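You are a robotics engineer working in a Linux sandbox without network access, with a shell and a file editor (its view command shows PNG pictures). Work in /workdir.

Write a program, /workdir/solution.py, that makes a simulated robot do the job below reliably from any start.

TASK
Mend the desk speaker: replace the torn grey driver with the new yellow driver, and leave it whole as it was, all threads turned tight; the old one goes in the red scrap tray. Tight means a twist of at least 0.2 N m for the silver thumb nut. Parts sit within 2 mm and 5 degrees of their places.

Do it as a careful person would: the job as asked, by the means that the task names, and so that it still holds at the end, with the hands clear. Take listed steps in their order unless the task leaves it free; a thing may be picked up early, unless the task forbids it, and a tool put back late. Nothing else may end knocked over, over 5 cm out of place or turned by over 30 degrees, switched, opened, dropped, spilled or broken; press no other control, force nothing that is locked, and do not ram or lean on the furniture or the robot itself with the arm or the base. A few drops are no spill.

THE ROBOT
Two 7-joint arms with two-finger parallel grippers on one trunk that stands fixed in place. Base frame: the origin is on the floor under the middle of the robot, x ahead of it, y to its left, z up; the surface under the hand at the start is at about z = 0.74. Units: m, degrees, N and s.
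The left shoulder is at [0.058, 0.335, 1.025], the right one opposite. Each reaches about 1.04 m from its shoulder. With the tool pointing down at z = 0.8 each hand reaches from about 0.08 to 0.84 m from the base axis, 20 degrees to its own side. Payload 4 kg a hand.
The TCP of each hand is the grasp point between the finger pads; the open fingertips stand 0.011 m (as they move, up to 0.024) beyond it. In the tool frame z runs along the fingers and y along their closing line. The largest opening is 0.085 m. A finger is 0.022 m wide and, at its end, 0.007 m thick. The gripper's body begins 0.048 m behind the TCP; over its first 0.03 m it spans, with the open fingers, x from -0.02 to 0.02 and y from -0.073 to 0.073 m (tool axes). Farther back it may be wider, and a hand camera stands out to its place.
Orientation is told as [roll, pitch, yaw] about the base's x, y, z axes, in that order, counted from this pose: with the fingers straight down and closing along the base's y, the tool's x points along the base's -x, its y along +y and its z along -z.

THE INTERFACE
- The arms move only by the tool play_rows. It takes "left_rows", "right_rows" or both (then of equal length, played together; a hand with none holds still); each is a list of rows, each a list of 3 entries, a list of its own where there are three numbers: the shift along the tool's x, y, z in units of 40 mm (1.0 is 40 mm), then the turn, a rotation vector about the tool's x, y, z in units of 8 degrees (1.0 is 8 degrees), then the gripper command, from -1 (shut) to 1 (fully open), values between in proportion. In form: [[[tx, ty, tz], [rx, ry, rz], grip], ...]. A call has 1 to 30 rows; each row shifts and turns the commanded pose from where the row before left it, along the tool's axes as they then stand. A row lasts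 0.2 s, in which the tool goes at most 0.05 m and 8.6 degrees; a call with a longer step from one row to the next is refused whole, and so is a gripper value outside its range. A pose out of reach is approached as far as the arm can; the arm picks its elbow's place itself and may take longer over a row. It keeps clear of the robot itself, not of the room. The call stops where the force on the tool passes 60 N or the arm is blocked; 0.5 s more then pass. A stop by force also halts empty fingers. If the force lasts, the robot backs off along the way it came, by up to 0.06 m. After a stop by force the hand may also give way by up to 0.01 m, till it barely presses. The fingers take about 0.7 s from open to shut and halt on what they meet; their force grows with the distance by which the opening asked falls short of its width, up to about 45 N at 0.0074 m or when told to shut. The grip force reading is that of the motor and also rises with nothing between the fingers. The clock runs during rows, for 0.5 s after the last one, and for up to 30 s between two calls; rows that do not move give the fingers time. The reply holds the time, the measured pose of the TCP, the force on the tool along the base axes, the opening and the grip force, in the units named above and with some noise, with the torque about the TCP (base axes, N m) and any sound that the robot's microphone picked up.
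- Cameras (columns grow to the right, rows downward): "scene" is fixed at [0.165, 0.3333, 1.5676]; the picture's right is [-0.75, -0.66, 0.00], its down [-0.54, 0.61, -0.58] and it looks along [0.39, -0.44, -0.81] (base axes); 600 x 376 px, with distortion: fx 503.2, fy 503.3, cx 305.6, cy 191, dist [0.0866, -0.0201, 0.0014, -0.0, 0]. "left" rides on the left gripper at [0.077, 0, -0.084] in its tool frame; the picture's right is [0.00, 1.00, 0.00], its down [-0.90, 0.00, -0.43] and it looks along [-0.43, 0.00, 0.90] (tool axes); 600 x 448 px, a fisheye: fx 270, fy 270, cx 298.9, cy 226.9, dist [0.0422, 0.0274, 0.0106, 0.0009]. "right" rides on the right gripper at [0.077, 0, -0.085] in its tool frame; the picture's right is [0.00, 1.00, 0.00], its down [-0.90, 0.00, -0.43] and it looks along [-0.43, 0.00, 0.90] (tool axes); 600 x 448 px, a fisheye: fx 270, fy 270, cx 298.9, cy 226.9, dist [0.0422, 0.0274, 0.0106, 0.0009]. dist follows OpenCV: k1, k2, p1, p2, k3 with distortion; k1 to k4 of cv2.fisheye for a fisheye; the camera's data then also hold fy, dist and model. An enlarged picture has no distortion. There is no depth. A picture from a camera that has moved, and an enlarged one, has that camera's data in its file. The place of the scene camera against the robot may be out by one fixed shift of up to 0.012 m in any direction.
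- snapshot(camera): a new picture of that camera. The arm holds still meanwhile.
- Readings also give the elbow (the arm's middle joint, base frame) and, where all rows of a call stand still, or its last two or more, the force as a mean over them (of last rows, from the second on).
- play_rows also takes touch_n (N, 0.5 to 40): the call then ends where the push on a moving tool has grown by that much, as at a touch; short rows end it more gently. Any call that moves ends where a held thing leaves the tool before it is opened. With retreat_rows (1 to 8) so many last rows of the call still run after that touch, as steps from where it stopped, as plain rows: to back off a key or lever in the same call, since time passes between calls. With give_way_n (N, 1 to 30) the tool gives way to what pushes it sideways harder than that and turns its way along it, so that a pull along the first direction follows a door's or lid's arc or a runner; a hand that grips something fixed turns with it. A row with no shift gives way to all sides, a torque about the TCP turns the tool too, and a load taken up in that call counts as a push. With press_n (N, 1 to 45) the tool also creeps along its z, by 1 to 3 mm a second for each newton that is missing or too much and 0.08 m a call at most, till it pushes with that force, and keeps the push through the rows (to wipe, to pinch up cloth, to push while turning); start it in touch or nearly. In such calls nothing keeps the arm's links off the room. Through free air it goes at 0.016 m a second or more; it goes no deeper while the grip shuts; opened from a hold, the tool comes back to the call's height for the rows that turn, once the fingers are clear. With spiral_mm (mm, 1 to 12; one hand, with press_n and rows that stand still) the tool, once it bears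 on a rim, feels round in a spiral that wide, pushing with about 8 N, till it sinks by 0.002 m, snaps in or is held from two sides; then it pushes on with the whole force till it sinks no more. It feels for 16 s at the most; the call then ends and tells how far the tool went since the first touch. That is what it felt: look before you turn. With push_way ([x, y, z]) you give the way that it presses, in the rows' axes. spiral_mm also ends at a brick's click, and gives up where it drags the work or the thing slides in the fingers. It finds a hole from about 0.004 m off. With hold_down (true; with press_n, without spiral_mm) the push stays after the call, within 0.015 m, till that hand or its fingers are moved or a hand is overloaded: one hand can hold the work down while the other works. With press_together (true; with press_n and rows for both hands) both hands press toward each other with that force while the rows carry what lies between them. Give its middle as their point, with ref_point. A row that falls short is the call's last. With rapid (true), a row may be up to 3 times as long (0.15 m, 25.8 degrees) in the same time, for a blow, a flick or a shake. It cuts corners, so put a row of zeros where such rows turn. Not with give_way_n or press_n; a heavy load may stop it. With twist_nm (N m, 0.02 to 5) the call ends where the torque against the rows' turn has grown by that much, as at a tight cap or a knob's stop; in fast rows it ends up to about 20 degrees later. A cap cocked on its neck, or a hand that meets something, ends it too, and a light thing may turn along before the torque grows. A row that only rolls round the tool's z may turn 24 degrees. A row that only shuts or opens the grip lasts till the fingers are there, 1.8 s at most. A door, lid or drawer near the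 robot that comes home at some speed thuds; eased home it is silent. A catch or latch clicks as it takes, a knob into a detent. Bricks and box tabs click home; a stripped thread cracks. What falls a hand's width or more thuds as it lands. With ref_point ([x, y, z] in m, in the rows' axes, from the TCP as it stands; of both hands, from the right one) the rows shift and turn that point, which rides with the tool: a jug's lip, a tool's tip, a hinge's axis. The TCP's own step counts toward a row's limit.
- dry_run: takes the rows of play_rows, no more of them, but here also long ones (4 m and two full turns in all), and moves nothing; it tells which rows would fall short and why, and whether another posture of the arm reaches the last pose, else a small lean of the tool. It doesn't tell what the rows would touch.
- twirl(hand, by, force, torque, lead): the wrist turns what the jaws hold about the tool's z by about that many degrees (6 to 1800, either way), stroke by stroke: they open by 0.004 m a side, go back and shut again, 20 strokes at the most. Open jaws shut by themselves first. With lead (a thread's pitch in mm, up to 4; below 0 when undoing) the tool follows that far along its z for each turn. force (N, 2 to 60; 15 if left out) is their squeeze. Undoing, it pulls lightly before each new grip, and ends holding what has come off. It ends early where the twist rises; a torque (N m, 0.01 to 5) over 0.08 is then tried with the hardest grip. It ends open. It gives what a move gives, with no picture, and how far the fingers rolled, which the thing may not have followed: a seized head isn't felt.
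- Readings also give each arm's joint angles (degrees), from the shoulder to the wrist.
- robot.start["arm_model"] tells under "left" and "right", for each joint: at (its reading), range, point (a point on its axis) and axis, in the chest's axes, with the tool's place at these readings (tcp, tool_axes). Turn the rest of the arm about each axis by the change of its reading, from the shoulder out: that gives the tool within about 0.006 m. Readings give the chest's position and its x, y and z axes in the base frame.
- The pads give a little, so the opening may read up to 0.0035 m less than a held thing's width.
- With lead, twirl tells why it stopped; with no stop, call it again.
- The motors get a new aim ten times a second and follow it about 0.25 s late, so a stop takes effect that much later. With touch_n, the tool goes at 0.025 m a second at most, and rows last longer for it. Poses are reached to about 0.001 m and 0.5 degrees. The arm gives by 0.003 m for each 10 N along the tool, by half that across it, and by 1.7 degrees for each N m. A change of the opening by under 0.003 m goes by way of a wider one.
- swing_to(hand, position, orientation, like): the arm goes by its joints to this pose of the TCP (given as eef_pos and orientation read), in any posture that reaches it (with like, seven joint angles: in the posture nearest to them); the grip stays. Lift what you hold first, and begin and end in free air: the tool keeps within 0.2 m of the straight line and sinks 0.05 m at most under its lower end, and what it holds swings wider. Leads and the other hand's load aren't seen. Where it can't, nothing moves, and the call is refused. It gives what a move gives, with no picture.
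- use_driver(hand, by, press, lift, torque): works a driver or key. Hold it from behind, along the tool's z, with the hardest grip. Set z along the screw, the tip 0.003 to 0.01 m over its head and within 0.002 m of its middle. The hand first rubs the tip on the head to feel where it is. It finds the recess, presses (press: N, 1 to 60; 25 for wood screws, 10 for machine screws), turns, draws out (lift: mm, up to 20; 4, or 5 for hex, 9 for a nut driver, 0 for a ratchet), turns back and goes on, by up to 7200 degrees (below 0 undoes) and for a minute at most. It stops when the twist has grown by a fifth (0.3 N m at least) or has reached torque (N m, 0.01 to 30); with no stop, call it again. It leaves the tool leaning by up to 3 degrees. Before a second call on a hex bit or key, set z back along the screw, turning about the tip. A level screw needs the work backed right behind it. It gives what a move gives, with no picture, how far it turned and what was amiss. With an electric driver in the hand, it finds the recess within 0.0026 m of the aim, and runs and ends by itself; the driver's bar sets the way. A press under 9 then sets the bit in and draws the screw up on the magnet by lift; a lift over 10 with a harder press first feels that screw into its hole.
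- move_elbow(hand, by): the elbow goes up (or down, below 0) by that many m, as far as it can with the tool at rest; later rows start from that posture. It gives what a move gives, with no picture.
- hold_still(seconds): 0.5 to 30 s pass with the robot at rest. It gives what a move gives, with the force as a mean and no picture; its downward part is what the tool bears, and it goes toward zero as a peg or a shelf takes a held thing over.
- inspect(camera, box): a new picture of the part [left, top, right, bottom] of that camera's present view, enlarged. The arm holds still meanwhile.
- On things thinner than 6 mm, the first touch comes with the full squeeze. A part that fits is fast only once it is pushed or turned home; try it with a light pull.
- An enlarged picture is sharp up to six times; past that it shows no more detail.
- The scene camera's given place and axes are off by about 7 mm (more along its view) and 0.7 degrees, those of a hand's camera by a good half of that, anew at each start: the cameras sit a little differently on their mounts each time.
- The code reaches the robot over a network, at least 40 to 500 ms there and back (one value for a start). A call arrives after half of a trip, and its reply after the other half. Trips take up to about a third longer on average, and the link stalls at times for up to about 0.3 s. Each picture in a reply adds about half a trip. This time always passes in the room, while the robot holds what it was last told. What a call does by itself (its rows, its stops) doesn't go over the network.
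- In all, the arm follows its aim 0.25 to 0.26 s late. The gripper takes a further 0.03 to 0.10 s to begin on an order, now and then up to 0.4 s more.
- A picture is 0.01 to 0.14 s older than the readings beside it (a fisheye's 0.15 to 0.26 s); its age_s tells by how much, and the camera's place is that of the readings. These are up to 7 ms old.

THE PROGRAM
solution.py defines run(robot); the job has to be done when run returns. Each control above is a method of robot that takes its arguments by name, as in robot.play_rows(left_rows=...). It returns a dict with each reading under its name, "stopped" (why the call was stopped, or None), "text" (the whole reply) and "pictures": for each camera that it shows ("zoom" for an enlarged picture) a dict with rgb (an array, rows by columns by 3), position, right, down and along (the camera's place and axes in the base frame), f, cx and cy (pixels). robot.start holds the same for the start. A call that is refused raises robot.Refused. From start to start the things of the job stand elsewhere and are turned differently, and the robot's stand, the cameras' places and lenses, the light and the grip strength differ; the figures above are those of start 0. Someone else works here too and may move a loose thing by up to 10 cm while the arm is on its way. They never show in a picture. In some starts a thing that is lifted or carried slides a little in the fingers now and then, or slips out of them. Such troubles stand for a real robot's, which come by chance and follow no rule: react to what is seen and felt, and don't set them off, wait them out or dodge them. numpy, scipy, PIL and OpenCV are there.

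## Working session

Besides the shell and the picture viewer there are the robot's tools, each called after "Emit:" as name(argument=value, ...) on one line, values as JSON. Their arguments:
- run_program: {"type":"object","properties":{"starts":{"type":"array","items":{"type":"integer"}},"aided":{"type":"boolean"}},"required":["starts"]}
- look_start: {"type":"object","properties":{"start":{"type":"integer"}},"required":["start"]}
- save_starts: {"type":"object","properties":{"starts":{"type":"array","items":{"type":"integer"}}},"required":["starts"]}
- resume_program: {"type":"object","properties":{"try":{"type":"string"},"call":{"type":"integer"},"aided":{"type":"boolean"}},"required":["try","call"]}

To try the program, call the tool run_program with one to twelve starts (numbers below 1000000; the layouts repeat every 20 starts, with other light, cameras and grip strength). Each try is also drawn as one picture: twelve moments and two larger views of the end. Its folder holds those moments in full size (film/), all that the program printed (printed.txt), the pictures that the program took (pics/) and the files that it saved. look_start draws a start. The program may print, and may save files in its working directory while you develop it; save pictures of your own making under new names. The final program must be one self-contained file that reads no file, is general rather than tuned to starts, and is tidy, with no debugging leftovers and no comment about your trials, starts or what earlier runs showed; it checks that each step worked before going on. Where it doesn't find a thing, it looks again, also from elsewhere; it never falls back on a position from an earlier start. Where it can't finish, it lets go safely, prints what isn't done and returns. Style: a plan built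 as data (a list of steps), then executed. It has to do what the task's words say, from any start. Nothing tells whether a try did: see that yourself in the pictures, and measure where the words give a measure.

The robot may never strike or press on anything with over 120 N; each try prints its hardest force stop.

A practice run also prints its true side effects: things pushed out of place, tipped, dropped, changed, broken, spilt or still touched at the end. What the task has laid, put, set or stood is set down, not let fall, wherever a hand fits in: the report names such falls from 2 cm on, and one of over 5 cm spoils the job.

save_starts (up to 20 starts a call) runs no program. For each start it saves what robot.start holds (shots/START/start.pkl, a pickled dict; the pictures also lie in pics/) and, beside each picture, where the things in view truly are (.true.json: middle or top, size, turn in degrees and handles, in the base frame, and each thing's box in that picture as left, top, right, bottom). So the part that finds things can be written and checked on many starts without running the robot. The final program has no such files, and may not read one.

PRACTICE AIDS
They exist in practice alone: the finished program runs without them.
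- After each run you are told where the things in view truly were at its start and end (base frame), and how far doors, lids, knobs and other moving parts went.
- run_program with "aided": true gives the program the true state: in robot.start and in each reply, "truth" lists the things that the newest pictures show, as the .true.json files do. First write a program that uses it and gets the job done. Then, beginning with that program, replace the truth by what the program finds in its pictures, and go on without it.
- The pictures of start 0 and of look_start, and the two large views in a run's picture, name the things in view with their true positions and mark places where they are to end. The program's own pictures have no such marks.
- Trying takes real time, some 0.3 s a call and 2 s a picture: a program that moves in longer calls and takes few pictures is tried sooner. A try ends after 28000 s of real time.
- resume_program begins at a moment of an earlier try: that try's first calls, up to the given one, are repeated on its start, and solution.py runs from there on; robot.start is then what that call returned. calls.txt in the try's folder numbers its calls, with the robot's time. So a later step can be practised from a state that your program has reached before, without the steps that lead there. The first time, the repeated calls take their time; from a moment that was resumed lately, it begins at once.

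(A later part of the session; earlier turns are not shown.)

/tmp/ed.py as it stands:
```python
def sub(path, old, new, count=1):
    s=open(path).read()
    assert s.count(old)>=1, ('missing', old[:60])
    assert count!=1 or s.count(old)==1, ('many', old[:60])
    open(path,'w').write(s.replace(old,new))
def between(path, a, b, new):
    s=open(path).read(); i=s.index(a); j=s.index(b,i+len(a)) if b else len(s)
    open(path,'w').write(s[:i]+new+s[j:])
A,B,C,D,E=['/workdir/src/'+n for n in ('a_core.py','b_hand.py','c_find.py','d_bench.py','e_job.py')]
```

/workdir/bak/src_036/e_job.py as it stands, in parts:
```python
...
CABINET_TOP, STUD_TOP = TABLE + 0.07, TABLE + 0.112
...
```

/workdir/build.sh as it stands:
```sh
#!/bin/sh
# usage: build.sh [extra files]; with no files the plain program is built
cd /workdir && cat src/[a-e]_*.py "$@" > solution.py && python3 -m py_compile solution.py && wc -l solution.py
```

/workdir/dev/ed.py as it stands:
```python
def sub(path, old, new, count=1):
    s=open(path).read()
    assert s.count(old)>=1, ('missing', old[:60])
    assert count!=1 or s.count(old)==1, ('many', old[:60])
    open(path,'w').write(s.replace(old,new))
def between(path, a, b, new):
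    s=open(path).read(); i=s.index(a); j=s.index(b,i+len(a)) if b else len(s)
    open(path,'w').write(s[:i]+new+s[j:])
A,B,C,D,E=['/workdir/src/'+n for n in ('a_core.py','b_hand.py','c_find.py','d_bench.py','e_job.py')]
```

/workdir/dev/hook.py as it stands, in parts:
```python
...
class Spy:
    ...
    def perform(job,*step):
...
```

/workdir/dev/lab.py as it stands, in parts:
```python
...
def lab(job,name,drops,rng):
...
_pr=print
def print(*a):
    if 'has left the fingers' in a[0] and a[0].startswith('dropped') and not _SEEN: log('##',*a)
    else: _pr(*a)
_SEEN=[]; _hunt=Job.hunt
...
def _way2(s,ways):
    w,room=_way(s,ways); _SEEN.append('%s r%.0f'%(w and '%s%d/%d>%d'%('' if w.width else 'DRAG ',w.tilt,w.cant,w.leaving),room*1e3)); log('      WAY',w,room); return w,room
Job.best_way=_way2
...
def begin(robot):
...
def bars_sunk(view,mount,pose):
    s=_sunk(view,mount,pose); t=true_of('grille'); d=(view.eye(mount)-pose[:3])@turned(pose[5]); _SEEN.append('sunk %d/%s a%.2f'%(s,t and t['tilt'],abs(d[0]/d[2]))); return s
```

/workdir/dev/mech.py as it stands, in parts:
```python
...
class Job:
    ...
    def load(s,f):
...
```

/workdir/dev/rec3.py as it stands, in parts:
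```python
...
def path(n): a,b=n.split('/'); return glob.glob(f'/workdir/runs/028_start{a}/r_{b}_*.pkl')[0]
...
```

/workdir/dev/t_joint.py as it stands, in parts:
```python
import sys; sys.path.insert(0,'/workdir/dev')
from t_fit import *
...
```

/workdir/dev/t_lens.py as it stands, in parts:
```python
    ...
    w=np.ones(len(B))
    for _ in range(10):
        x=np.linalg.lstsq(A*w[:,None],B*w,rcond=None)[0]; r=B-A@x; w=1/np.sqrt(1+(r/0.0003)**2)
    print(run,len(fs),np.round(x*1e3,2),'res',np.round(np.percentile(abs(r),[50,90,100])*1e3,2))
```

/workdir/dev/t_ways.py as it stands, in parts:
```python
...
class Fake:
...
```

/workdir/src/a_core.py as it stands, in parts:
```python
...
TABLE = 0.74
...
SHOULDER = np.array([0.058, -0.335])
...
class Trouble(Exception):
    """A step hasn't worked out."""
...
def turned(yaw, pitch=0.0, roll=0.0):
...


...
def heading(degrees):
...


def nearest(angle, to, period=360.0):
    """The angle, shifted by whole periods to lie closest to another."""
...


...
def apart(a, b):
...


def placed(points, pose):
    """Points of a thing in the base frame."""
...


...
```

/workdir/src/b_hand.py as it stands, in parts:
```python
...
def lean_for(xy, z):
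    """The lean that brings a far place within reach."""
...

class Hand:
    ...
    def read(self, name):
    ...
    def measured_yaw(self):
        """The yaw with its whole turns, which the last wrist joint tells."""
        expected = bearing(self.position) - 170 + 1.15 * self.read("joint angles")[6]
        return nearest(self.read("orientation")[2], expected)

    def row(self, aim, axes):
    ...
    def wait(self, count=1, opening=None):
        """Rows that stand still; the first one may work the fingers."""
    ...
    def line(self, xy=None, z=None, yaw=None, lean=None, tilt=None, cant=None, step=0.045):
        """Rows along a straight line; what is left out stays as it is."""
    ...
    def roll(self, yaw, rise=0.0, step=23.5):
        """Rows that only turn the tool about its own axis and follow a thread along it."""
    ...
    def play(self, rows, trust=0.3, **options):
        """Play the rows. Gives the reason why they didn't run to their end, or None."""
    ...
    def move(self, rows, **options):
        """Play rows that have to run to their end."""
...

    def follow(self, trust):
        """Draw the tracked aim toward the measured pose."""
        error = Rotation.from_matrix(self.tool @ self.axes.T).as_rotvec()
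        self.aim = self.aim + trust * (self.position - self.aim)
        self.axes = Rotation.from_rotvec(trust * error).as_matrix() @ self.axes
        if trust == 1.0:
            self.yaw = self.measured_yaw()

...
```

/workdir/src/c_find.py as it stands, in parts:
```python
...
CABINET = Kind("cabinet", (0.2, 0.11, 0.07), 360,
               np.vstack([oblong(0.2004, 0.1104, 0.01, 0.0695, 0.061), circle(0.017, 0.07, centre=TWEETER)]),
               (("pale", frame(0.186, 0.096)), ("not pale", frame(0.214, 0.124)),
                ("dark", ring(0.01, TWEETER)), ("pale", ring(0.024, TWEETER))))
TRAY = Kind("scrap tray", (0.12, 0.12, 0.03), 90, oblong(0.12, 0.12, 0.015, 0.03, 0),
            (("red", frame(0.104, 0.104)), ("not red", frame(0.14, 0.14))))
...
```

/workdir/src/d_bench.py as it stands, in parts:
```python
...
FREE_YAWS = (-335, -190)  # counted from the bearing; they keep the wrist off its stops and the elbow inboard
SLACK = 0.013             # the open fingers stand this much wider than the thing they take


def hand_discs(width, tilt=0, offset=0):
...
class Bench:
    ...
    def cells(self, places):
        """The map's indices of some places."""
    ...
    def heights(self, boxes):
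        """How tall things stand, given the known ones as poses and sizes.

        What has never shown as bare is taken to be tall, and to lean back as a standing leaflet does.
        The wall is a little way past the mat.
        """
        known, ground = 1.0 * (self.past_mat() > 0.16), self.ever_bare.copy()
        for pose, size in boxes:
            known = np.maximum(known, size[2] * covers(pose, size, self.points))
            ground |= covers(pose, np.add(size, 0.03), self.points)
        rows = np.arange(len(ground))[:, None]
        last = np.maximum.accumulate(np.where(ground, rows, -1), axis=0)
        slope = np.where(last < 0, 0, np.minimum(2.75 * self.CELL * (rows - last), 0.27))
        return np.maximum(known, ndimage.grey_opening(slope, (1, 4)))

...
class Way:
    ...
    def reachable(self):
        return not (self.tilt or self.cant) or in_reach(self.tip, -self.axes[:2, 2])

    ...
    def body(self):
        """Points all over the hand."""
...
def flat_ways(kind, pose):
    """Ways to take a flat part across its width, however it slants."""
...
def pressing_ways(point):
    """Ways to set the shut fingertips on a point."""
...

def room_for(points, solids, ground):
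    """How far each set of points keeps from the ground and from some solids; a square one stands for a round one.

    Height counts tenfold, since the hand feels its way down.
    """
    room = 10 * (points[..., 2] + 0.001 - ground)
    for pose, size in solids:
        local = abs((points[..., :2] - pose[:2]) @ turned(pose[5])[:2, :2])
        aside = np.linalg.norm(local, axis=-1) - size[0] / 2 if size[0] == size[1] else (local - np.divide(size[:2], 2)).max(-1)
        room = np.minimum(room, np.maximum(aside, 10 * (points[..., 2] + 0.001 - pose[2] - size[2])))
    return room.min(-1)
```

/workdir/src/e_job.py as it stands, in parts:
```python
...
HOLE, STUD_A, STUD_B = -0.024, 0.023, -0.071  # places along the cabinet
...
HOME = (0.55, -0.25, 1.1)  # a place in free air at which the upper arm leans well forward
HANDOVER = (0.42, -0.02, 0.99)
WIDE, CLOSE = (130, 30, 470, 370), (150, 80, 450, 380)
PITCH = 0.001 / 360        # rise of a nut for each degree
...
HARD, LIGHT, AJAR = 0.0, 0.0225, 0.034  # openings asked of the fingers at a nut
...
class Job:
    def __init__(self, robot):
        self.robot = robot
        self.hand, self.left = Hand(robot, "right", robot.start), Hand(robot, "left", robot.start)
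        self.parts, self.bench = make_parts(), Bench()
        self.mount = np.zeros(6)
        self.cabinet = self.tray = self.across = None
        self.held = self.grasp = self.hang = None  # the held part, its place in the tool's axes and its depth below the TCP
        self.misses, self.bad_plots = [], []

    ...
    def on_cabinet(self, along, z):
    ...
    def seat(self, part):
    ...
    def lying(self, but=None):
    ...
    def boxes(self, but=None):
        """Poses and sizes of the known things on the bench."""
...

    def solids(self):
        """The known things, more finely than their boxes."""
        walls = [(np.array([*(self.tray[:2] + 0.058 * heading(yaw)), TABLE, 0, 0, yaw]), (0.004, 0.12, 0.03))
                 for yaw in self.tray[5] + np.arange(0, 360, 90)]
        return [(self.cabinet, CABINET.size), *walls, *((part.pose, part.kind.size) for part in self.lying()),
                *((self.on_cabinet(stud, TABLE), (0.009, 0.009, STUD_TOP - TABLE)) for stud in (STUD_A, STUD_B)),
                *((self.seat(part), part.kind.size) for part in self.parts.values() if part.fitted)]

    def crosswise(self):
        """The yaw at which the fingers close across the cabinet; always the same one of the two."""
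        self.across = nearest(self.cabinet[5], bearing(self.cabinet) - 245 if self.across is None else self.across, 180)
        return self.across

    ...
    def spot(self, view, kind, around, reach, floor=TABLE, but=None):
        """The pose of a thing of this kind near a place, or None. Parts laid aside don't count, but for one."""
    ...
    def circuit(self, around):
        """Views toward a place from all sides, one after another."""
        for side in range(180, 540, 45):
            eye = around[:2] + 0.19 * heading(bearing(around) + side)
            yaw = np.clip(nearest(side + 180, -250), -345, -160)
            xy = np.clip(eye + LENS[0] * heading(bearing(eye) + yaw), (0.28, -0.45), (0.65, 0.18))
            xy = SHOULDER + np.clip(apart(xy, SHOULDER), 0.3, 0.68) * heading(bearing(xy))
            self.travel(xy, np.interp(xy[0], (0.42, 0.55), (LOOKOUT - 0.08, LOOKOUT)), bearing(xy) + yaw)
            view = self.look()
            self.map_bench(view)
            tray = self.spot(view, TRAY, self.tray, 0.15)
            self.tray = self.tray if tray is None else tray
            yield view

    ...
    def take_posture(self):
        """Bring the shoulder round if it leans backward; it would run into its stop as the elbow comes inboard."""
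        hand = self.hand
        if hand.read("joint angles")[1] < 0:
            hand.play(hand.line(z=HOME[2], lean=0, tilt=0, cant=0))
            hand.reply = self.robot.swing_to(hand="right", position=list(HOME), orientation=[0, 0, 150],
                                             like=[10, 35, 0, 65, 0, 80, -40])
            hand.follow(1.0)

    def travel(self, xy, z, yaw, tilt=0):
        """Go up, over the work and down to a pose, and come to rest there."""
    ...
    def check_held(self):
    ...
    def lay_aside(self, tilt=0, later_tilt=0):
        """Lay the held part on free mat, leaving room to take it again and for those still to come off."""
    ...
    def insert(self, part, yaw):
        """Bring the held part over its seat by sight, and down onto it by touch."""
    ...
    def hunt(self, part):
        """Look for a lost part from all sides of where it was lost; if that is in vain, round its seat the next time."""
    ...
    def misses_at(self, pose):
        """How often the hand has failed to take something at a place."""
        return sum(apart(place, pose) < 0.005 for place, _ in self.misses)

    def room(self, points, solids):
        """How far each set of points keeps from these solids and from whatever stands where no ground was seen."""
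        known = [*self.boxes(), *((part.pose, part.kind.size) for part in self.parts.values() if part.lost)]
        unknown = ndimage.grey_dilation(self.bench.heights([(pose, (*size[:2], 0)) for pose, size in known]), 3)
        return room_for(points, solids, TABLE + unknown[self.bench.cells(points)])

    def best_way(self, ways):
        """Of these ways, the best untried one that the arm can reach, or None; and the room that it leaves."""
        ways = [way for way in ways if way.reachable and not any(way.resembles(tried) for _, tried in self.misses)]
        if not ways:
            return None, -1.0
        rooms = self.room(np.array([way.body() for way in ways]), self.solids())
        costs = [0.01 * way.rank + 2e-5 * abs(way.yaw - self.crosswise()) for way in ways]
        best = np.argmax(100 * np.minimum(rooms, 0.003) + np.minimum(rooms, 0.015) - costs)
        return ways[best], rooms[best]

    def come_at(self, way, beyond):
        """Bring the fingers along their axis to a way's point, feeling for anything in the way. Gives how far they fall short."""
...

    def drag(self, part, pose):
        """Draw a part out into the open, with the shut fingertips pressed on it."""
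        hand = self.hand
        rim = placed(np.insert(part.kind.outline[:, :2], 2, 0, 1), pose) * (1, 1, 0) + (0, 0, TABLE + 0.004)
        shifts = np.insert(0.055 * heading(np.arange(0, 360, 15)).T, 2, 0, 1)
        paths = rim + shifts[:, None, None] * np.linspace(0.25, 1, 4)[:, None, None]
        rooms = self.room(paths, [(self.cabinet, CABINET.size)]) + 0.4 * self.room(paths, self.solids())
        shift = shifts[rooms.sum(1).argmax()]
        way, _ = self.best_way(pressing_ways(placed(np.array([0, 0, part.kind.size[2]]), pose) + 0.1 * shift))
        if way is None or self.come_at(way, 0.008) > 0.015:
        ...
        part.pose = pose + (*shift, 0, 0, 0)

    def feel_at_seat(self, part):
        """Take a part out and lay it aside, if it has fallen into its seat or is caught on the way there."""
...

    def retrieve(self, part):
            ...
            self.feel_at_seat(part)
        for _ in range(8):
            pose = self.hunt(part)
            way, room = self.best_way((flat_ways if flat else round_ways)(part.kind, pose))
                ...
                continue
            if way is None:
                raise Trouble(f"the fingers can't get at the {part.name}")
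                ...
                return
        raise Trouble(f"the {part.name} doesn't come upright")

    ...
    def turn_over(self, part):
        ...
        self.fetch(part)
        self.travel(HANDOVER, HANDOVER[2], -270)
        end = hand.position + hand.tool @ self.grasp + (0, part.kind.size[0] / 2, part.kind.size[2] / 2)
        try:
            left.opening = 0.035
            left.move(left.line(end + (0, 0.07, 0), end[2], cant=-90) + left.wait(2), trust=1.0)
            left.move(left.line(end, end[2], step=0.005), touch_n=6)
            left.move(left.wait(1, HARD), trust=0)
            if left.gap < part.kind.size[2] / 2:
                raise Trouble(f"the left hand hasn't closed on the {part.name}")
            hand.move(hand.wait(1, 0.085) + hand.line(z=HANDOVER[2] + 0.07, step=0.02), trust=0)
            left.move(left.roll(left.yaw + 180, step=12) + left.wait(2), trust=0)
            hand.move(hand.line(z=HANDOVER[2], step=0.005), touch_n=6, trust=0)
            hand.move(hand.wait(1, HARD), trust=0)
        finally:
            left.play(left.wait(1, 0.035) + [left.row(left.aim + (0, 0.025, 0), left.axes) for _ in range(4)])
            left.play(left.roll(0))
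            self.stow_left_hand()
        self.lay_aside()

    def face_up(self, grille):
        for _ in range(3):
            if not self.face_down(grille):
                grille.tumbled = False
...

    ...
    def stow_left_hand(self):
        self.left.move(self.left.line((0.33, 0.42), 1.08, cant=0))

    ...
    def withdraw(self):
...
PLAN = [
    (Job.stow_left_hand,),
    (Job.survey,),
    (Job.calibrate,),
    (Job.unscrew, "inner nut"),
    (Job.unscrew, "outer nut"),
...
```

```bash
cd /workdir; cat > /tmp/e5.py <<'EOF'
import sys; sys.path.insert(0,'/workdir/dev')
from ed import *
# room
between(E,'    def solids(self):','    def crosswise','''    def fixtures(self):
        """The cabinet with what is on it and the tray's walls, more finely than their boxes."""
        walls = [(np.array([*(self.tray[:2] + 0.058 * heading(yaw)), TABLE, 0, 0, yaw]), (0.004, 0.12, 0.03))
                 for yaw in self.tray[5] + np.arange(0, 360, 90)]
        return [(self.cabinet, CABINET.size), *walls,
                *((self.on_cabinet(stud, TABLE), (0.009, 0.009, STUD_TOP - TABLE)) for stud in (STUD_A, STUD_B)),
                *((self.seat(part), part.kind.size) for part in self.parts.values() if part.fitted)]

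''')
between(E,'    def room(self, points, solids):','    def best_way','''    def room(self, points):
        """How far each set of points keeps from everything on the bench; it matters less to brush a loose part."""
        known = [*self.boxes(), *((part.pose, part.kind.size) for part in self.parts.values() if part.lost)]
        unknown = self.bench.heights([(pose, (*size[:2], 0)) for pose, size in known])[self.bench.cells(points)]
        beside = np.where(unknown > 0, (points[..., 2] - TABLE - unknown) / LEAFLET_SLOPE - 0.003, 1).min(-1)
        loose = room_for(points, [(part.pose, part.kind.size) for part in self.lying()])
        return np.min([room_for(points, self.fixtures()), beside, np.maximum(loose, 0.4 * loose)], 0)

''')
sub(E,"self.room(np.array([way.body() for way in ways]), self.solids())","self.room(np.array([way.body() for way in ways]))")
sub(D,'''def room_for(points, solids, ground):
    """How far each set of points keeps from the ground and''','''def room_for(points, solids):
    """How far each set of points keeps from the table and''')
sub(D,"0.001 - ground)","0.001 - TABLE)")
sub(D,"np.minimum(2.75 * self.CELL","np.minimum(LEAFLET_SLOPE * self.CELL")
sub(D,"than the thing they take\n","than the thing they take\nLEAFLET_SLOPE = 2.75\n")
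sub(D,"return not (self.tilt or self.cant) or in_reach","return np.hypot(self.tilt, self.cant) < 6 or in_reach")
sub(E,'''            tray = self.spot(view, TRAY, self.tray, 0.15)
            self.tray = self.tray if tray is None else tray
            yield view''','''            yield view''')
sub(E,"apart(place, pose) < 0.005 for place, _ in self.misses","apart(place, pose) < 0.012 for place, _ in self.misses")
between(E,'    def drag(self, part, pose):','    def feel_at_seat','''    def drag(self, part, pose, plain):
        """Draw a part to where the plain way of taking it has room, with the shut fingertips pressed on it."""
        hand = self.hand
        shifts = np.array([(*(far * heading(way)), 0) for far in (0.035, 0.055) for way in range(0, 360, 15)])
        rim = placed(np.insert(part.kind.outline[:, :2], 2, 0, 1), pose) * (1, 1, 0) + (0, 0, TABLE + 0.003)
        paths = self.room(rim + shifts[:, None, None] * np.linspace(0.25, 1, 4)[:, None, None]).min(1)
        rooms = self.room(plain.body() + shifts[:, None] + (0, 0, 0.002))
        distances = np.linalg.norm(pose[:2] + shifts[:, :2] - SHOULDER, axis=1)
        scores = np.minimum(rooms, 0.012) + 2 * np.minimum(paths, 0) - 0.3 * np.maximum(abs(distances - 0.48) - 0.14, 0)
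        if self.misses_at(pose):
            scores -= 8 * np.maximum(shifts @ self.last_drag, 0)
        shift = self.last_drag = shifts[scores.argmax()]
        way, _ = self.best_way(pressing_ways(placed(np.array([0, 0, part.kind.size[2]]), pose) + 0.1 * shift))
        if way is None:
            raise Trouble(f"the fingers can't get at the {part.name}")
        self.misses.append((pose, way))
        if self.come_at(way, 0.008) < 0.015:
            hand.play(hand.line(hand.aim + shift, step=0.004), trust=1.0, press_n=3)
            part.pose = pose + (*shift, 0, 0, 0)
        hand.play(hand.line(z=hand.aim[2] + 0.02, lean=lean_for(hand.aim, hand.aim[2] + 0.03), step=0.01))

''')
sub(E,"        self.misses, self.bad_plots = [], []","        self.misses, self.bad_plots, self.last_drag = [], [], np.zeros(3)")
between(E,'        for _ in range(8):\n            pose = self.hunt(part)','            if way is None:','''        for _ in range(10):
            pose = self.hunt(part)
            ways, tries = list((flat_ways if flat else round_ways)(part.kind, pose)), self.misses_at(pose)
            way, room = self.best_way(ways)
            if pose[2] < TABLE + 0.04 and (tries % 2 == 0 if room < -0.003 else tries % 3 == 2):
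                self.drag(part, pose, min(ways, key=lambda way: way.rank))
                continue
''')
sub(E,'''raise Trouble(f"the {part.name} doesn't come upright")''','''raise Trouble(f"the {part.name} doesn't get back onto the mat")''')
# handover
between(E,'''        self.travel(HANDOVER, HANDOVER[2], -270)''','    def face_up','''        self.travel(HANDOVER, HANDOVER[2], -270)
        hand.move(hand.wait(3), trust=1.0)
        end, level = hand.aim + hand.tool @ self.grasp + (0, part.kind.size[0] / 2, part.kind.size[2] / 2), hand.aim[2]
        posture, left.opening = left.read("joint angles"), 0.035
        try:
            left.move(left.line(end + (0, 0.07, 0), end[2], cant=-90) + left.wait(5), trust=1.0)
            left.move(left.line(end, end[2], step=0.005), touch_n=6)
            left.move(left.wait(1, HARD), trust=0)
            if left.gap < part.kind.size[2] / 2:
                raise Trouble(f"the left hand hasn't closed on the {part.name}")
            hand.move(hand.wait(1, 0.085) + hand.line(z=level + 0.07, step=0.02), trust=0)
            left.move(left.roll(left.yaw + 180, step=12) + left.wait(2), trust=0)
            hand.move(hand.line(z=level - 0.002, step=0.005), trust=0, touch_n=6)
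            hand.move(hand.wait(1, HARD), trust=0)
        finally:
            left.play(left.wait(1, 0.035))
            left.play([left.row(left.aim + (0, 0.025, 0), left.axes) for _ in range(4)])
            left.swing(STOW, 0, posture)
        self.check_held()
        self.lay_aside()

''')
sub(E,"self.left.line((0.33, 0.42), 1.08, cant=0)","self.left.line(STOW, STOW[2])")
sub(E,"HANDOVER = (0.42, -0.02, 0.99)\n","STOW = (0.33, 0.42, 1.08)  # where the left hand waits\nHANDOVER = (0.42, -0.02, 0.99)\n")
sub(E,'''            hand.reply = self.robot.swing_to(hand="right", position=list(HOME), orientation=[0, 0, 150],
                                             like=[10, 35, 0, 65, 0, 80, -40])
            hand.follow(1.0)
''','''            hand.swing(HOME, -210, (10, 35, 0, 65, 0, 80, -40))
''')
sub(B,'''    def follow(self, trust):''','''    def swing(self, position, yaw, posture):
        """Go by the joints to an upright pose, in the posture nearest to the given one."""
        self.reply = self.robot.swing_to(hand=self.side, position=list(position), orientation=[0, 0, nearest(yaw, 0)],
                                         like=list(posture))
        self.aim, self.axes = self.position, self.tool
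        self.yaw, self.lean, self.tilt, self.cant = yaw, 0.0, 0.0, 0.0

    def follow(self, trust):''')
sub(B,'''        if trust == 1.0:
''','''        if trust == 1.0 and self.side == "right":
''')
sub(B,"The yaw with its whole turns, which the last wrist joint tells.","The right hand's yaw with its whole turns, which the last wrist joint tells.")
sub('/workdir/dev/lab.py',"'' if w.width else 'DRAG '","'' if w.width else 'D'")
sub('/workdir/dev/lab.py',"_SEEN.append('sunk %d/%s a%.2f'%(s,t and t['tilt'],abs(d[0]/d[2])))","_SEEN.append('sunk%d/%s'%(s,t and t['tilt']))")
sub('/workdir/dev/lab.py',"""    else: _pr(*a)""","""    else: _pr(a[0].replace('dropped ','').replace('(right hand)','').replace('; the commanded pose is now the measured one',''))""")
EOF
python3 /tmp/e5.py; sed -n '/def retrieve/,/def face_down/p' src/e_job.py
cat > dev/t_drag.py <<'EOF'
from t_ways import *
for f in sorted(glob.glob('/workdir/runs/040_*/h_*.pkl')):
    D=pickle.load(open(f,'rb')); job=Job(Fake()); job.cabinet,job.tray=D['cabinet'],D['tray']; job.bench.mat,job.bench.bare,job.bench.ever_bare=D['bench']
    for k,v in D['parts'].items(): p=job.parts[k]; p.fitted,p.pose,p.laid,p.lost=v
    part,pose=job.parts[D['name']],D['pose']; ways=list(flat_ways(part.kind,pose)); w,room=job.best_way(ways)
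    if room>-.003 or pose[2]>TABLE+.04: continue
    job.come_at=lambda *a:1; job.hand.play=lambda *a,**k:None; t0=time.time()
    job.drag(part,pose,min(ways,key=lambda w:w.rank)); R=turned(job.cabinet[5])
    part.pose=pose+(*job.last_drag,0,0,0); w2,room2=job.best_way(flat_ways(part.kind,part.pose))
    print(f[18:-4],np.round((pose[:3]-job.cabinet[:3])@R*1e3),'room %.0f'%(room*1e3),'drag',np.round(job.last_drag@R*1e3)[:2],'then %.0f'%(room2*1e3),w2 and w2.leaving,'%.1f'%(time.time()-t0))
EOF
cd dev; python3 t_drag.py
```

```text
    def retrieve(self, part):
        """Find a lost part and lay it upright on the mat, turning it a part of the way at a time."""
        flat = bool(part.kind.symmetry)
        if not flat and apart(part.pose, self.seat(part)) < 0.06:
            self.feel_at_seat(part)
        for _ in range(10):
            pose = self.hunt(part)
            ways, tries = list((flat_ways if flat else round_ways)(part.kind, pose)), self.misses_at(pose)
            way, room = self.best_way(ways)
            if pose[2] < TABLE + 0.04 and (tries % 2 == 0 if room < -0.003 else tries % 3 == 2):
                self.drag(part, pose, min(ways, key=lambda way: way.rank))
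                continue
            if way is None:
                raise Trouble(f"the fingers can't get at the {part.name}")
            self.take_fallen(part, pose, way)
            self.lay_aside(way.leaving, FORWARD if pose[4] == UPSIDE_DOWN and way.tilt == way.leaving else 0)
            if flat or not pose[4]:
                part.lost, part.tumbled = False, part.kind is GRILLE
                return
        raise Trouble(f"the {part.name} doesn't get back onto the mat")

    def face_down(self, grille):
start11/h_232 [ 5. 87.  0.] room -32 drag [13. 53.] then 14 0 0.2
start11/h_531 [-53. -99.   0.] room -14 drag [-13. -53.] then 25 0 0.2
start11/h_592 [-135.   84.   -0.] room -12 drag [-27. -48.] then -10 30 0.3
start11/h_613 [-164.   45.   -0.] room -10 drag [-27. -48.] then -2 0 0.3
start12/h_214 [-14. -97.   0.] room -22 drag [-25. -49.] then 19 0 0.2
start12/h_276 [ 13. 101.   0.] room -17 drag [37. 41.] then 14 0 0.2
start12/h_375 [ 4. 88.  0.] room -32 drag [25. 49.] then 12 0 0.2
start12/h_476 [-47. -92.   6.] room -13 drag [ 30. -46.] then 3 0 0.2
start12/h_613 [-55.  95.   5.] room -10 drag [25. 49.] then 16 0 0.3
start4/h_147 [51. 96.  7.] room -17 drag [-33.  44.] then 16 0 0.2
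start4/h_168 [ 52. 100.   7.] room -13 drag [-43.  34.] then 11 0 0.2
start4/h_189 [ 50. 115.   7.] room -4 drag [-54.   8.] then -4 -15 0.2
start4/h_210 [ 50. 116.   7.] room -4 drag [-54.   8.] then -4 -15 0.2
start4/h_231 [ 49. 116.   7.] room -3 drag [-54.   8.] then -3 -15 0.2
start4/h_294 [ -8. 158.   7.] room -1000 drag [ -5. -35.] then -2 -15 0.2
start4/h_318 [ 44. 150.   7.] room -1000 drag [-51. -20.] then -3 -15 0.2
start4/h_339 [ 28. 154.   7.] room -1000 drag [-44. -33.] then -3 -15 0.2
start4/h_420 [-36. 173.   8.] room -8 drag [  7. -55.] then -8 15 0.2
start4/h_441 [  7. 140.   7.] room -4 drag [-32. -13.] then -4 15 0.2
start7/h_187 [47. 98. 25.] room -4 drag [-51.  20.] then 6 -15 0.3
start7/h_208 [51. 96. 25.] room -6 drag [-51.  20.] then 4 0 0.3
start7/h_229 [54. 96. 25.] room -6 drag [-51.  20.] then 4 -15 0.3
start7/h_250 [59. 96. 25.] room -7 drag [-28.  21.] then 4 -15 0.3
start7/h_271 [63. 97. 25.] room -4 drag [-33.  13.] then 1 15 0.3
start7/h_292 [67. 96. 25.] room -5 drag [-28.  21.] then 4 -15 0.3
start7/h_313 [70. 96. 25.] room -6 drag [-28.  21.] then 4 -15 0.2
start7/h_334 [73. 95. 25.] room -5 drag [-51.  20.] then 4 0 0.2
start7/h_397 [-30.  95.   2.] room -26 drag [-22.  27.] then -0 30 0.2
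start7/h_418 [-39. 107.   3.] room -8 drag [-33.  13.] then 2 15 0.3
start7/h_481 [-104.  136.    2.] room -12 drag [-43. -34.] then 17 0 0.2
start7/h_502 [-151.  143.    3.] room -17 drag [  5. -35.] then 15 0 0.2
start7/h_523 [-193.  149.    2.] room -16 drag [ 44. -33.] then 8 0 0.2
start7/h_544 [-239.  145.    2.] room -8 drag [ 51. -20.] then 4 0 0.2
```

```bash
cd /workdir; cat > dev/exp041.py <<'EOF'
ATTEMPTS=5
def run(robot):
    job,rng=begin(robot)
    def do(*ix):
        for i in ix:
            if not perform(job,*PLAN[i]): raise SystemExit
    try:
        do(0,1,2,3)
        lab(job,'inner nut',[fling,by_wall,fling],rng)
        do(4)
        lab(job,'outer washer',[fling,by_wall,fling],rng)
        do(5,7,8)
        lab(job,'old driver',[fling],rng)
        do(9)
        lab(job,'new driver',[fling,by_wall],rng)
    except SystemExit: pass
    job.withdraw()
EOF
./build.sh dev/hook.py dev/lab.py dev/exp041.py
```

```text
1831 solution.py
```

Emit:
run_program(starts=[6,9,13,14], aided=true)

```text
start 6: the program crashed; ended at 167 s after 75 calls; force stops 0; side effects: none; picture: runs/041_start6/film.png
truly, at the start (base frame, m): wooden speaker cabinet middle [0.45, -0.242, 0.796], turned -116.0 degrees; new yellow driver middle [0.474, -0.383, 0.758], turned -101.0 degrees; black clamp plate middle [0.461, -0.22, 0.82], turned -116.0 degrees; silver grille middle [0.461, -0.22, 0.826], turned -116.0 degrees; red rubber washer middle [0.481, -0.178, 0.835], turned -116.0 degrees; red rubber washer middle [0.44, -0.263, 0.835], turned -116.0 degrees; silver thumb nut middle [0.481, -0.178, 0.847], turned -116.0 degrees; silver thumb nut middle [0.44, -0.263, 0.847], turned -116.0 degrees; torn grey driver middle [0.461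, -0.22, 0.8], turned -116.0 degrees; scrap top [0.462, -0.03, 0.744], turned -17.0 degrees; red scrap tray middle [0.462, -0.03, 0.755], turned -17.0 degrees; red silicone pad middle [0.325, 0.255, 0.744], turned 0.0 degrees; desk speaker leaflet middle [0.688, -0.155, 0.873], turned -93.0 degrees; press plate middle [0.495, 0.265, 0.757], turned -90.0 degrees
truly, at the end (base frame, m): wooden speaker cabinet middle [0.449, -0.241, 0.796], turned -114.0 degrees; new yellow driver middle [0.474, -0.383, 0.758], turned -101.0 degrees; black clamp plate middle [0.459, -0.22, 0.82], turned -114.0 degrees; silver grille middle [0.459, -0.22, 0.827], turned -114.0 degrees; red rubber washer middle [0.478, -0.177, 0.835], turned -114.0 degrees; red rubber washer middle [0.441, -0.263, 0.836], turned -107.0 degrees; silver thumb nut middle [0.478, -0.177, 0.847], turned -114.0 degrees; silver thumb nut middle [0.447, -0.316, 0.82], turned -36.0 degrees; torn grey driver middle [0.459, -0.22, 0.8], turned -114.0 degrees; scrap top [0.462, -0.03, 0.744], turned -17.0 degrees; yellow buffer middle [0.342, 0.4, 0.746], turned -90.0 degrees; yellow buffer middle [0.342, 0.455, 0.746], turned -90.0 degrees; black thumb nut middle [0.282, 0.389, 0.747], turned -90.0 degrees; black thumb nut middle [0.282, 0.451, 0.747], turned -90.0 degrees; red silicone pad middle [0.325, 0.255, 0.744], turned 0.0 degrees; red scrap tray middle [0.462, -0.03, 0.755], turned -17.0 degrees
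Traceback (most recent call last):
  File "solution.py", line 1823, in run
    lab(job,'inner nut',[fling,by_wall,fling],rng)
    ~~~^^^^^^^^^^^^^^^^^^^^^^^^^^^^^^^^^^^^^^^^^^^
  File "solution.py", line 1784, in lab
    t=_SIM[0]; ok=perform(job,dropped,name)
                  ~~~~~~~^^^^^^^^^^^^^^^^^^
  File "solution.py", line 1743, in perform
    _STEP[0]=describe(*step); log('==',_STEP[0],'sim %.0f real %.0f'%(_SIM[0],_time.time()-_T0)); ok=_perform(job,*step)
                                                                                                     ~~~~~~~~^^^^^^^^^^^
  File "solution.py", line 1653, in perform
    job.recover()
    ~~~~~~~~~~~^^
  File "solution.py", line 1602, in recover
    self.retrieve(part)
    ~~~~~~~~~~~~~^^^^^^
  File "solution.py", line 1295, in retrieve
    pose = self.hunt(part)
  File "solution.py", line 1796, in _hunt2
    try: p=_hunt(s,part)
           ~~~~~^^^^^^^^
  File "solution.py", line 1206, in hunt
    pose = self.hunt_flat(part) if part.kind.symmetry else self.hunt_round(part)
                                                           ~~~~~~~~~~~~~~~^^^^^^
  File "solution.py", line 1181, in hunt_round
    score, pose = self.examine(part, view, place, 0.054)
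                  ~~~~~~~~~~~~^^^^^^^^^^^^^^^^^^^^^^^^^^
  File "solution.py", line 1165, in examine
    return recognise(self.look(box.astype(int).ravel().tolist()), self.mount, part.kind, places)
  File "solution.py", line 1727, in _rec2
    t0=_time.time(); s,p=_rec(view,mount,kind,places); t=true_of(_NAMES[kind.name],places.mean(0) if p is None else p)
                         ~~~~^^^^^^^^^^^^^^^^^^^^^^^^
  File "solution.py", line 510, in recognise
    scores = -((along / abs(along)) ** 2 @ at(grain, edges + lifted[likely, None])).real * colour[likely] / len(edges)
                                                             ~~~~~~^^^^^^^^^^^^^^
IndexError: boolean index did not match indexed array along axis 0; size of axis is 5070 but size of corresponding boolean axis is 11

start 9: the program crashed; ended at 178 s after 74 calls; force stops 0; side effects: none; picture: runs/041_start9/film.png
truly, at the start (base frame, m): wooden speaker cabinet middle [0.391, -0.182, 0.796], turned -130.0 degrees; new yellow driver middle [0.46, -0.327, 0.758], turned -82.0 degrees; black clamp plate middle [0.407, -0.163, 0.82], turned -130.0 degrees; silver grille middle [0.407, -0.163, 0.826], turned -130.0 degrees; red rubber washer middle [0.437, -0.128, 0.835], turned -130.0 degrees; red rubber washer middle [0.376, -0.199, 0.835], turned -130.0 degrees; silver thumb nut middle [0.437, -0.127, 0.847], turned -130.0 degrees; silver thumb nut middle [0.376, -0.199, 0.847], turned -130.0 degrees; torn grey driver middle [0.407, -0.163, 0.8], turned -130.0 degrees; scrap top [0.445, 0.035, 0.744], turned 33.0 degrees; desk speaker leaflet middle [0.673, -0.222, 0.873], turned -94.0 degrees; red scrap tray middle [0.445, 0.035, 0.755], turned 33.0 degrees
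truly, at the end (base frame, m): wooden speaker cabinet middle [0.39, -0.182, 0.796], turned -130.0 degrees; new yellow driver middle [0.46, -0.327, 0.758], turned -82.0 degrees; black clamp plate middle [0.406, -0.163, 0.82], turned -129.0 degrees; silver grille middle [0.406, -0.163, 0.827], turned -129.0 degrees; red rubber washer middle [0.435, -0.127, 0.835], turned -130.0 degrees; red rubber washer middle [0.376, -0.199, 0.836], turned -120.0 degrees; silver thumb nut middle [0.435, -0.127, 0.847], turned -130.0 degrees; silver thumb nut middle [0.385, -0.25, 0.817], turned 167.0 degrees; torn grey driver middle [0.405, -0.163, 0.8], turned -130.0 degrees; scrap top [0.445, 0.035, 0.744], turned 33.0 degrees; black thumb nut middle [0.282, 0.439, 0.747], turned -90.0 degrees; yellow buffer middle [0.342, 0.45, 0.746], turned -90.0 degrees; desk speaker leaflet middle [0.673, -0.222, 0.873], turned -94.0 degrees; black thumb nut middle [0.282, 0.501, 0.747], turned -90.0 degrees; yellow buffer middle [0.342, 0.505, 0.746], turned -90.0 degrees; red silicone pad middle [0.325, 0.305, 0.744], turned 0.0 degrees
Traceback (most recent call last):
  File "solution.py", line 1823, in run
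    lab(job,'inner nut',[fling,by_wall,fling],rng)
    ~~~^^^^^^^^^^^^^^^^^^^^^^^^^^^^^^^^^^^^^^^^^^^
  File "solution.py", line 1784, in lab
    t=_SIM[0]; ok=perform(job,dropped,name)
                  ~~~~~~~^^^^^^^^^^^^^^^^^^
  File "solution.py", line 1743, in perform
    _STEP[0]=describe(*step); log('==',_STEP[0],'sim %.0f real %.0f'%(_SIM[0],_time.time()-_T0)); ok=_perform(job,*step)
                                                                                                     ~~~~~~~~^^^^^^^^^^^
  File "solution.py", line 1653, in perform
    job.recover()
    ~~~~~~~~~~~^^
  File "solution.py", line 1602, in recover
    self.retrieve(part)
    ~~~~~~~~~~~~~^^^^^^
  File "solution.py", line 1295, in retrieve
    pose = self.hunt(part)
  File "solution.py", line 1796, in _hunt2
    try: p=_hunt(s,part)
           ~~~~~^^^^^^^^
  File "solution.py", line 1206, in hunt
    pose = self.hunt_flat(part) if part.kind.symmetry else self.hunt_round(part)
                                                           ~~~~~~~~~~~~~~~^^^^^^
  File "solution.py", line 1181, in hunt_round
    score, pose = self.examine(part, view, place, 0.054)
                  ~~~~~~~~~~~~^^^^^^^^^^^^^^^^^^^^^^^^^^
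  File "solution.py", line 1165, in examine
    return recognise(self.look(box.astype(int).ravel().tolist()), self.mount, part.kind, places)
  File "solution.py", line 1727, in _rec2
    t0=_time.time(); s,p=_rec(view,mount,kind,places); t=true_of(_NAMES[kind.name],places.mean(0) if p is None else p)
                         ~~~~^^^^^^^^^^^^^^^^^^^^^^^^
  File "solution.py", line 510, in recognise
    scores = -((along / abs(along)) ** 2 @ at(grain, edges + lifted[likely, None])).real * colour[likely] / len(edges)
                                                             ~~~~~~^^^^^^^^^^^^^^
IndexError: boolean index did not match indexed array along axis 0; size of axis is 5018 but size of corresponding boolean axis is 11

start 13: the program crashed; ended at 179 s after 75 calls; force stops 0; side effects: none; picture: runs/041_start13/film.png
truly, at the start (base frame, m): wooden speaker cabinet middle [0.438, -0.146, 0.796], turned -122.0 degrees; new yellow driver middle [0.465, -0.349, 0.758], turned -97.0 degrees; black clamp plate middle [0.45, -0.126, 0.82], turned -122.0 degrees; silver grille middle [0.45, -0.126, 0.826], turned -122.0 degrees; red rubber washer middle [0.475, -0.086, 0.835], turned -122.0 degrees; red rubber washer middle [0.426, -0.166, 0.835], turned -122.0 degrees; silver thumb nut middle [0.475, -0.086, 0.847], turned -122.0 degrees; silver thumb nut middle [0.426, -0.166, 0.847], turned -122.0 degrees; torn grey driver middle [0.45, -0.126, 0.8], turned -122.0 degrees; scrap top [0.51, 0.105, 0.744], turned -90.0 degrees; red scrap tray middle [0.51, 0.105, 0.755], turned -90.0 degrees; desk speaker leaflet middle [0.694, -0.126, 0.873], turned -89.0 degrees; press plate middle [0.495, 0.315, 0.757], turned -90.0 degrees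; red silicone pad middle [0.325, 0.305, 0.744], turned 0.0 degrees
truly, at the end (base frame, m): wooden speaker cabinet middle [0.438, -0.143, 0.796], turned -121.0 degrees; new yellow driver middle [0.465, -0.349, 0.758], turned -97.0 degrees; black clamp plate middle [0.451, -0.123, 0.82], turned -121.0 degrees; silver grille middle [0.451, -0.123, 0.827], turned -121.0 degrees; red rubber washer middle [0.475, -0.082, 0.835], turned -121.0 degrees; red rubber washer middle [0.427, -0.163, 0.836], turned -111.0 degrees; silver thumb nut middle [0.475, -0.082, 0.847], turned -121.0 degrees; silver thumb nut middle [0.559, -0.209, 0.753], turned 0.0 degrees; torn grey driver middle [0.45, -0.123, 0.8], turned -121.0 degrees; scrap top [0.51, 0.105, 0.744], turned -90.0 degrees; black thumb nut middle [0.282, 0.439, 0.747], turned -90.0 degrees; yellow buffer middle [0.342, 0.45, 0.746], turned -90.0 degrees; black thumb nut middle [0.282, 0.501, 0.747], turned -90.0 degrees; yellow buffer middle [0.342, 0.505, 0.746], turned -90.0 degrees; red silicone pad middle [0.325, 0.305, 0.744], turned 0.0 degrees; desk speaker leaflet middle [0.694, -0.126, 0.873], turned -89.0 degrees
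Traceback (most recent call last):
  File "solution.py", line 1823, in run
    lab(job,'inner nut',[fling,by_wall,fling],rng)
    ~~~^^^^^^^^^^^^^^^^^^^^^^^^^^^^^^^^^^^^^^^^^^^
  File "solution.py", line 1784, in lab
    t=_SIM[0]; ok=perform(job,dropped,name)
                  ~~~~~~~^^^^^^^^^^^^^^^^^^
  File "solution.py", line 1743, in perform
    _STEP[0]=describe(*step); log('==',_STEP[0],'sim %.0f real %.0f'%(_SIM[0],_time.time()-_T0)); ok=_perform(job,*step)
                                                                                                     ~~~~~~~~^^^^^^^^^^^
  File "solution.py", line 1653, in perform
    job.recover()
    ~~~~~~~~~~~^^
  File "solution.py", line 1602, in recover
    self.retrieve(part)
    ~~~~~~~~~~~~~^^^^^^
  File "solution.py", line 1295, in retrieve
    pose = self.hunt(part)
  File "solution.py", line 1796, in _hunt2
    try: p=_hunt(s,part)
           ~~~~~^^^^^^^^
  File "solution.py", line 1206, in hunt
    pose = self.hunt_flat(part) if part.kind.symmetry else self.hunt_round(part)
                                                           ~~~~~~~~~~~~~~~^^^^^^
  File "solution.py", line 1181, in hunt_round
    score, pose = self.examine(part, view, place, 0.054)
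                  ~~~~~~~~~~~~^^^^^^^^^^^^^^^^^^^^^^^^^^
  File "solution.py", line 1165, in examine
    return recognise(self.look(box.astype(int).ravel().tolist()), self.mount, part.kind, places)
  File "solution.py", line 1727, in _rec2
    t0=_time.time(); s,p=_rec(view,mount,kind,places); t=true_of(_NAMES[kind.name],places.mean(0) if p is None else p)
                         ~~~~^^^^^^^^^^^^^^^^^^^^^^^^
  File "solution.py", line 510, in recognise
    scores = -((along / abs(along)) ** 2 @ at(grain, edges + lifted[likely, None])).real * colour[likely] / len(edges)
                                                             ~~~~~~^^^^^^^^^^^^^^
IndexError: boolean index did not match indexed array along axis 0; size of axis is 5070 but size of corresponding boolean axis is 11

start 14: the program crashed; ended at 162 s after 70 calls; force stops 0; side effects: none; picture: runs/041_start14/film.png
truly, at the start (base frame, m): wooden speaker cabinet middle [0.403, -0.348, 0.796], turned -68.0 degrees; new yellow driver middle [0.453, -0.466, 0.758], turned -91.0 degrees; black clamp plate middle [0.394, -0.325, 0.82], turned -68.0 degrees; silver grille middle [0.394, -0.325, 0.826], turned -68.0 degrees; red rubber washer middle [0.377, -0.282, 0.835], turned -68.0 degrees; red rubber washer middle [0.412, -0.369, 0.835], turned -68.0 degrees; silver thumb nut middle [0.377, -0.282, 0.847], turned -68.0 degrees; silver thumb nut middle [0.412, -0.369, 0.847], turned -68.0 degrees; torn grey driver middle [0.394, -0.325, 0.8], turned -68.0 degrees; scrap top [0.419, -0.073, 0.744], turned 180.0 degrees; red scrap tray middle [0.419, -0.073, 0.755], turned 180.0 degrees; red silicone pad middle [0.325, 0.205, 0.744], turned 0.0 degrees; press plate middle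 [0.495, 0.215, 0.757], turned -90.0 degrees; desk speaker leaflet middle [0.646, -0.244, 0.873], turned -78.0 degrees
truly, at the end (base frame, m): wooden speaker cabinet middle [0.402, -0.346, 0.796], turned -65.0 degrees; new yellow driver middle [0.454, -0.467, 0.758], turned -93.0 degrees; black clamp plate middle [0.392, -0.324, 0.82], turned -65.0 degrees; silver grille middle [0.392, -0.324, 0.827], turned -65.0 degrees; red rubber washer middle [0.372, -0.281, 0.835], turned -65.0 degrees; red rubber washer middle [0.412, -0.366, 0.836], turned -55.0 degrees; silver thumb nut middle [0.372, -0.281, 0.847], turned -65.0 degrees; silver thumb nut middle [0.508, -0.408, 0.747], turned -47.0 degrees; torn grey driver middle [0.392, -0.324, 0.8], turned -65.0 degrees; scrap top [0.419, -0.073, 0.744], turned 180.0 degrees; desk speaker leaflet middle [0.646, -0.244, 0.873], turned -78.0 degrees; red scrap tray middle [0.419, -0.073, 0.755], turned 180.0 degrees; yellow buffer middle [0.342, 0.405, 0.746], turned -90.0 degrees; black thumb nut middle [0.282, 0.401, 0.747], turned -90.0 degrees; yellow buffer middle [0.342, 0.35, 0.746], turned -90.0 degrees; black thumb nut middle [0.282, 0.339, 0.747], turned -90.0 degrees
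Traceback (most recent call last):
  File "solution.py", line 1823, in run
    lab(job,'inner nut',[fling,by_wall,fling],rng)
    ~~~^^^^^^^^^^^^^^^^^^^^^^^^^^^^^^^^^^^^^^^^^^^
  File "solution.py", line 1784, in lab
    t=_SIM[0]; ok=perform(job,dropped,name)
                  ~~~~~~~^^^^^^^^^^^^^^^^^^
  File "solution.py", line 1743, in perform
    _STEP[0]=describe(*step); log('==',_STEP[0],'sim %.0f real %.0f'%(_SIM[0],_time.time()-_T0)); ok=_perform(job,*step)
                                                                                                     ~~~~~~~~^^^^^^^^^^^
  File "solution.py", line 1653, in perform
    job.recover()
    ~~~~~~~~~~~^^
  File "solution.py", line 1602, in recover
    self.retrieve(part)
    ~~~~~~~~~~~~~^^^^^^
  File "solution.py", line 1295, in retrieve
    pose = self.hunt(part)
  File "solution.py", line 1796, in _hunt2
    try: p=_hunt(s,part)
           ~~~~~^^^^^^^^
  File "solution.py", line 1206, in hunt
    pose = self.hunt_flat(part) if part.kind.symmetry else self.hunt_round(part)
                                                           ~~~~~~~~~~~~~~~^^^^^^
  File "solution.py", line 1181, in hunt_round
    score, pose = self.examine(part, view, place, 0.054)
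                  ~~~~~~~~~~~~^^^^^^^^^^^^^^^^^^^^^^^^^^
  File "solution.py", line 1165, in examine
    return recognise(self.look(box.astype(int).ravel().tolist()), self.mount, part.kind, places)
  File "solution.py", line 1727, in _rec2
    t0=_time.time(); s,p=_rec(view,mount,kind,places); t=true_of(_NAMES[kind.name],places.mean(0) if p is None else p)
                         ~~~~^^^^^^^^^^^^^^^^^^^^^^^^
  File "solution.py", line 510, in recognise
    scores = -((along / abs(along)) ** 2 @ at(grain, edges + lifted[likely, None])).real * colour[likely] / len(edges)
                                                             ~~~~~~^^^^^^^^^^^^^^
IndexError: boolean index did not match indexed array along axis 0; size of axis is 599 but size of corresponding boolean axis is 11
```

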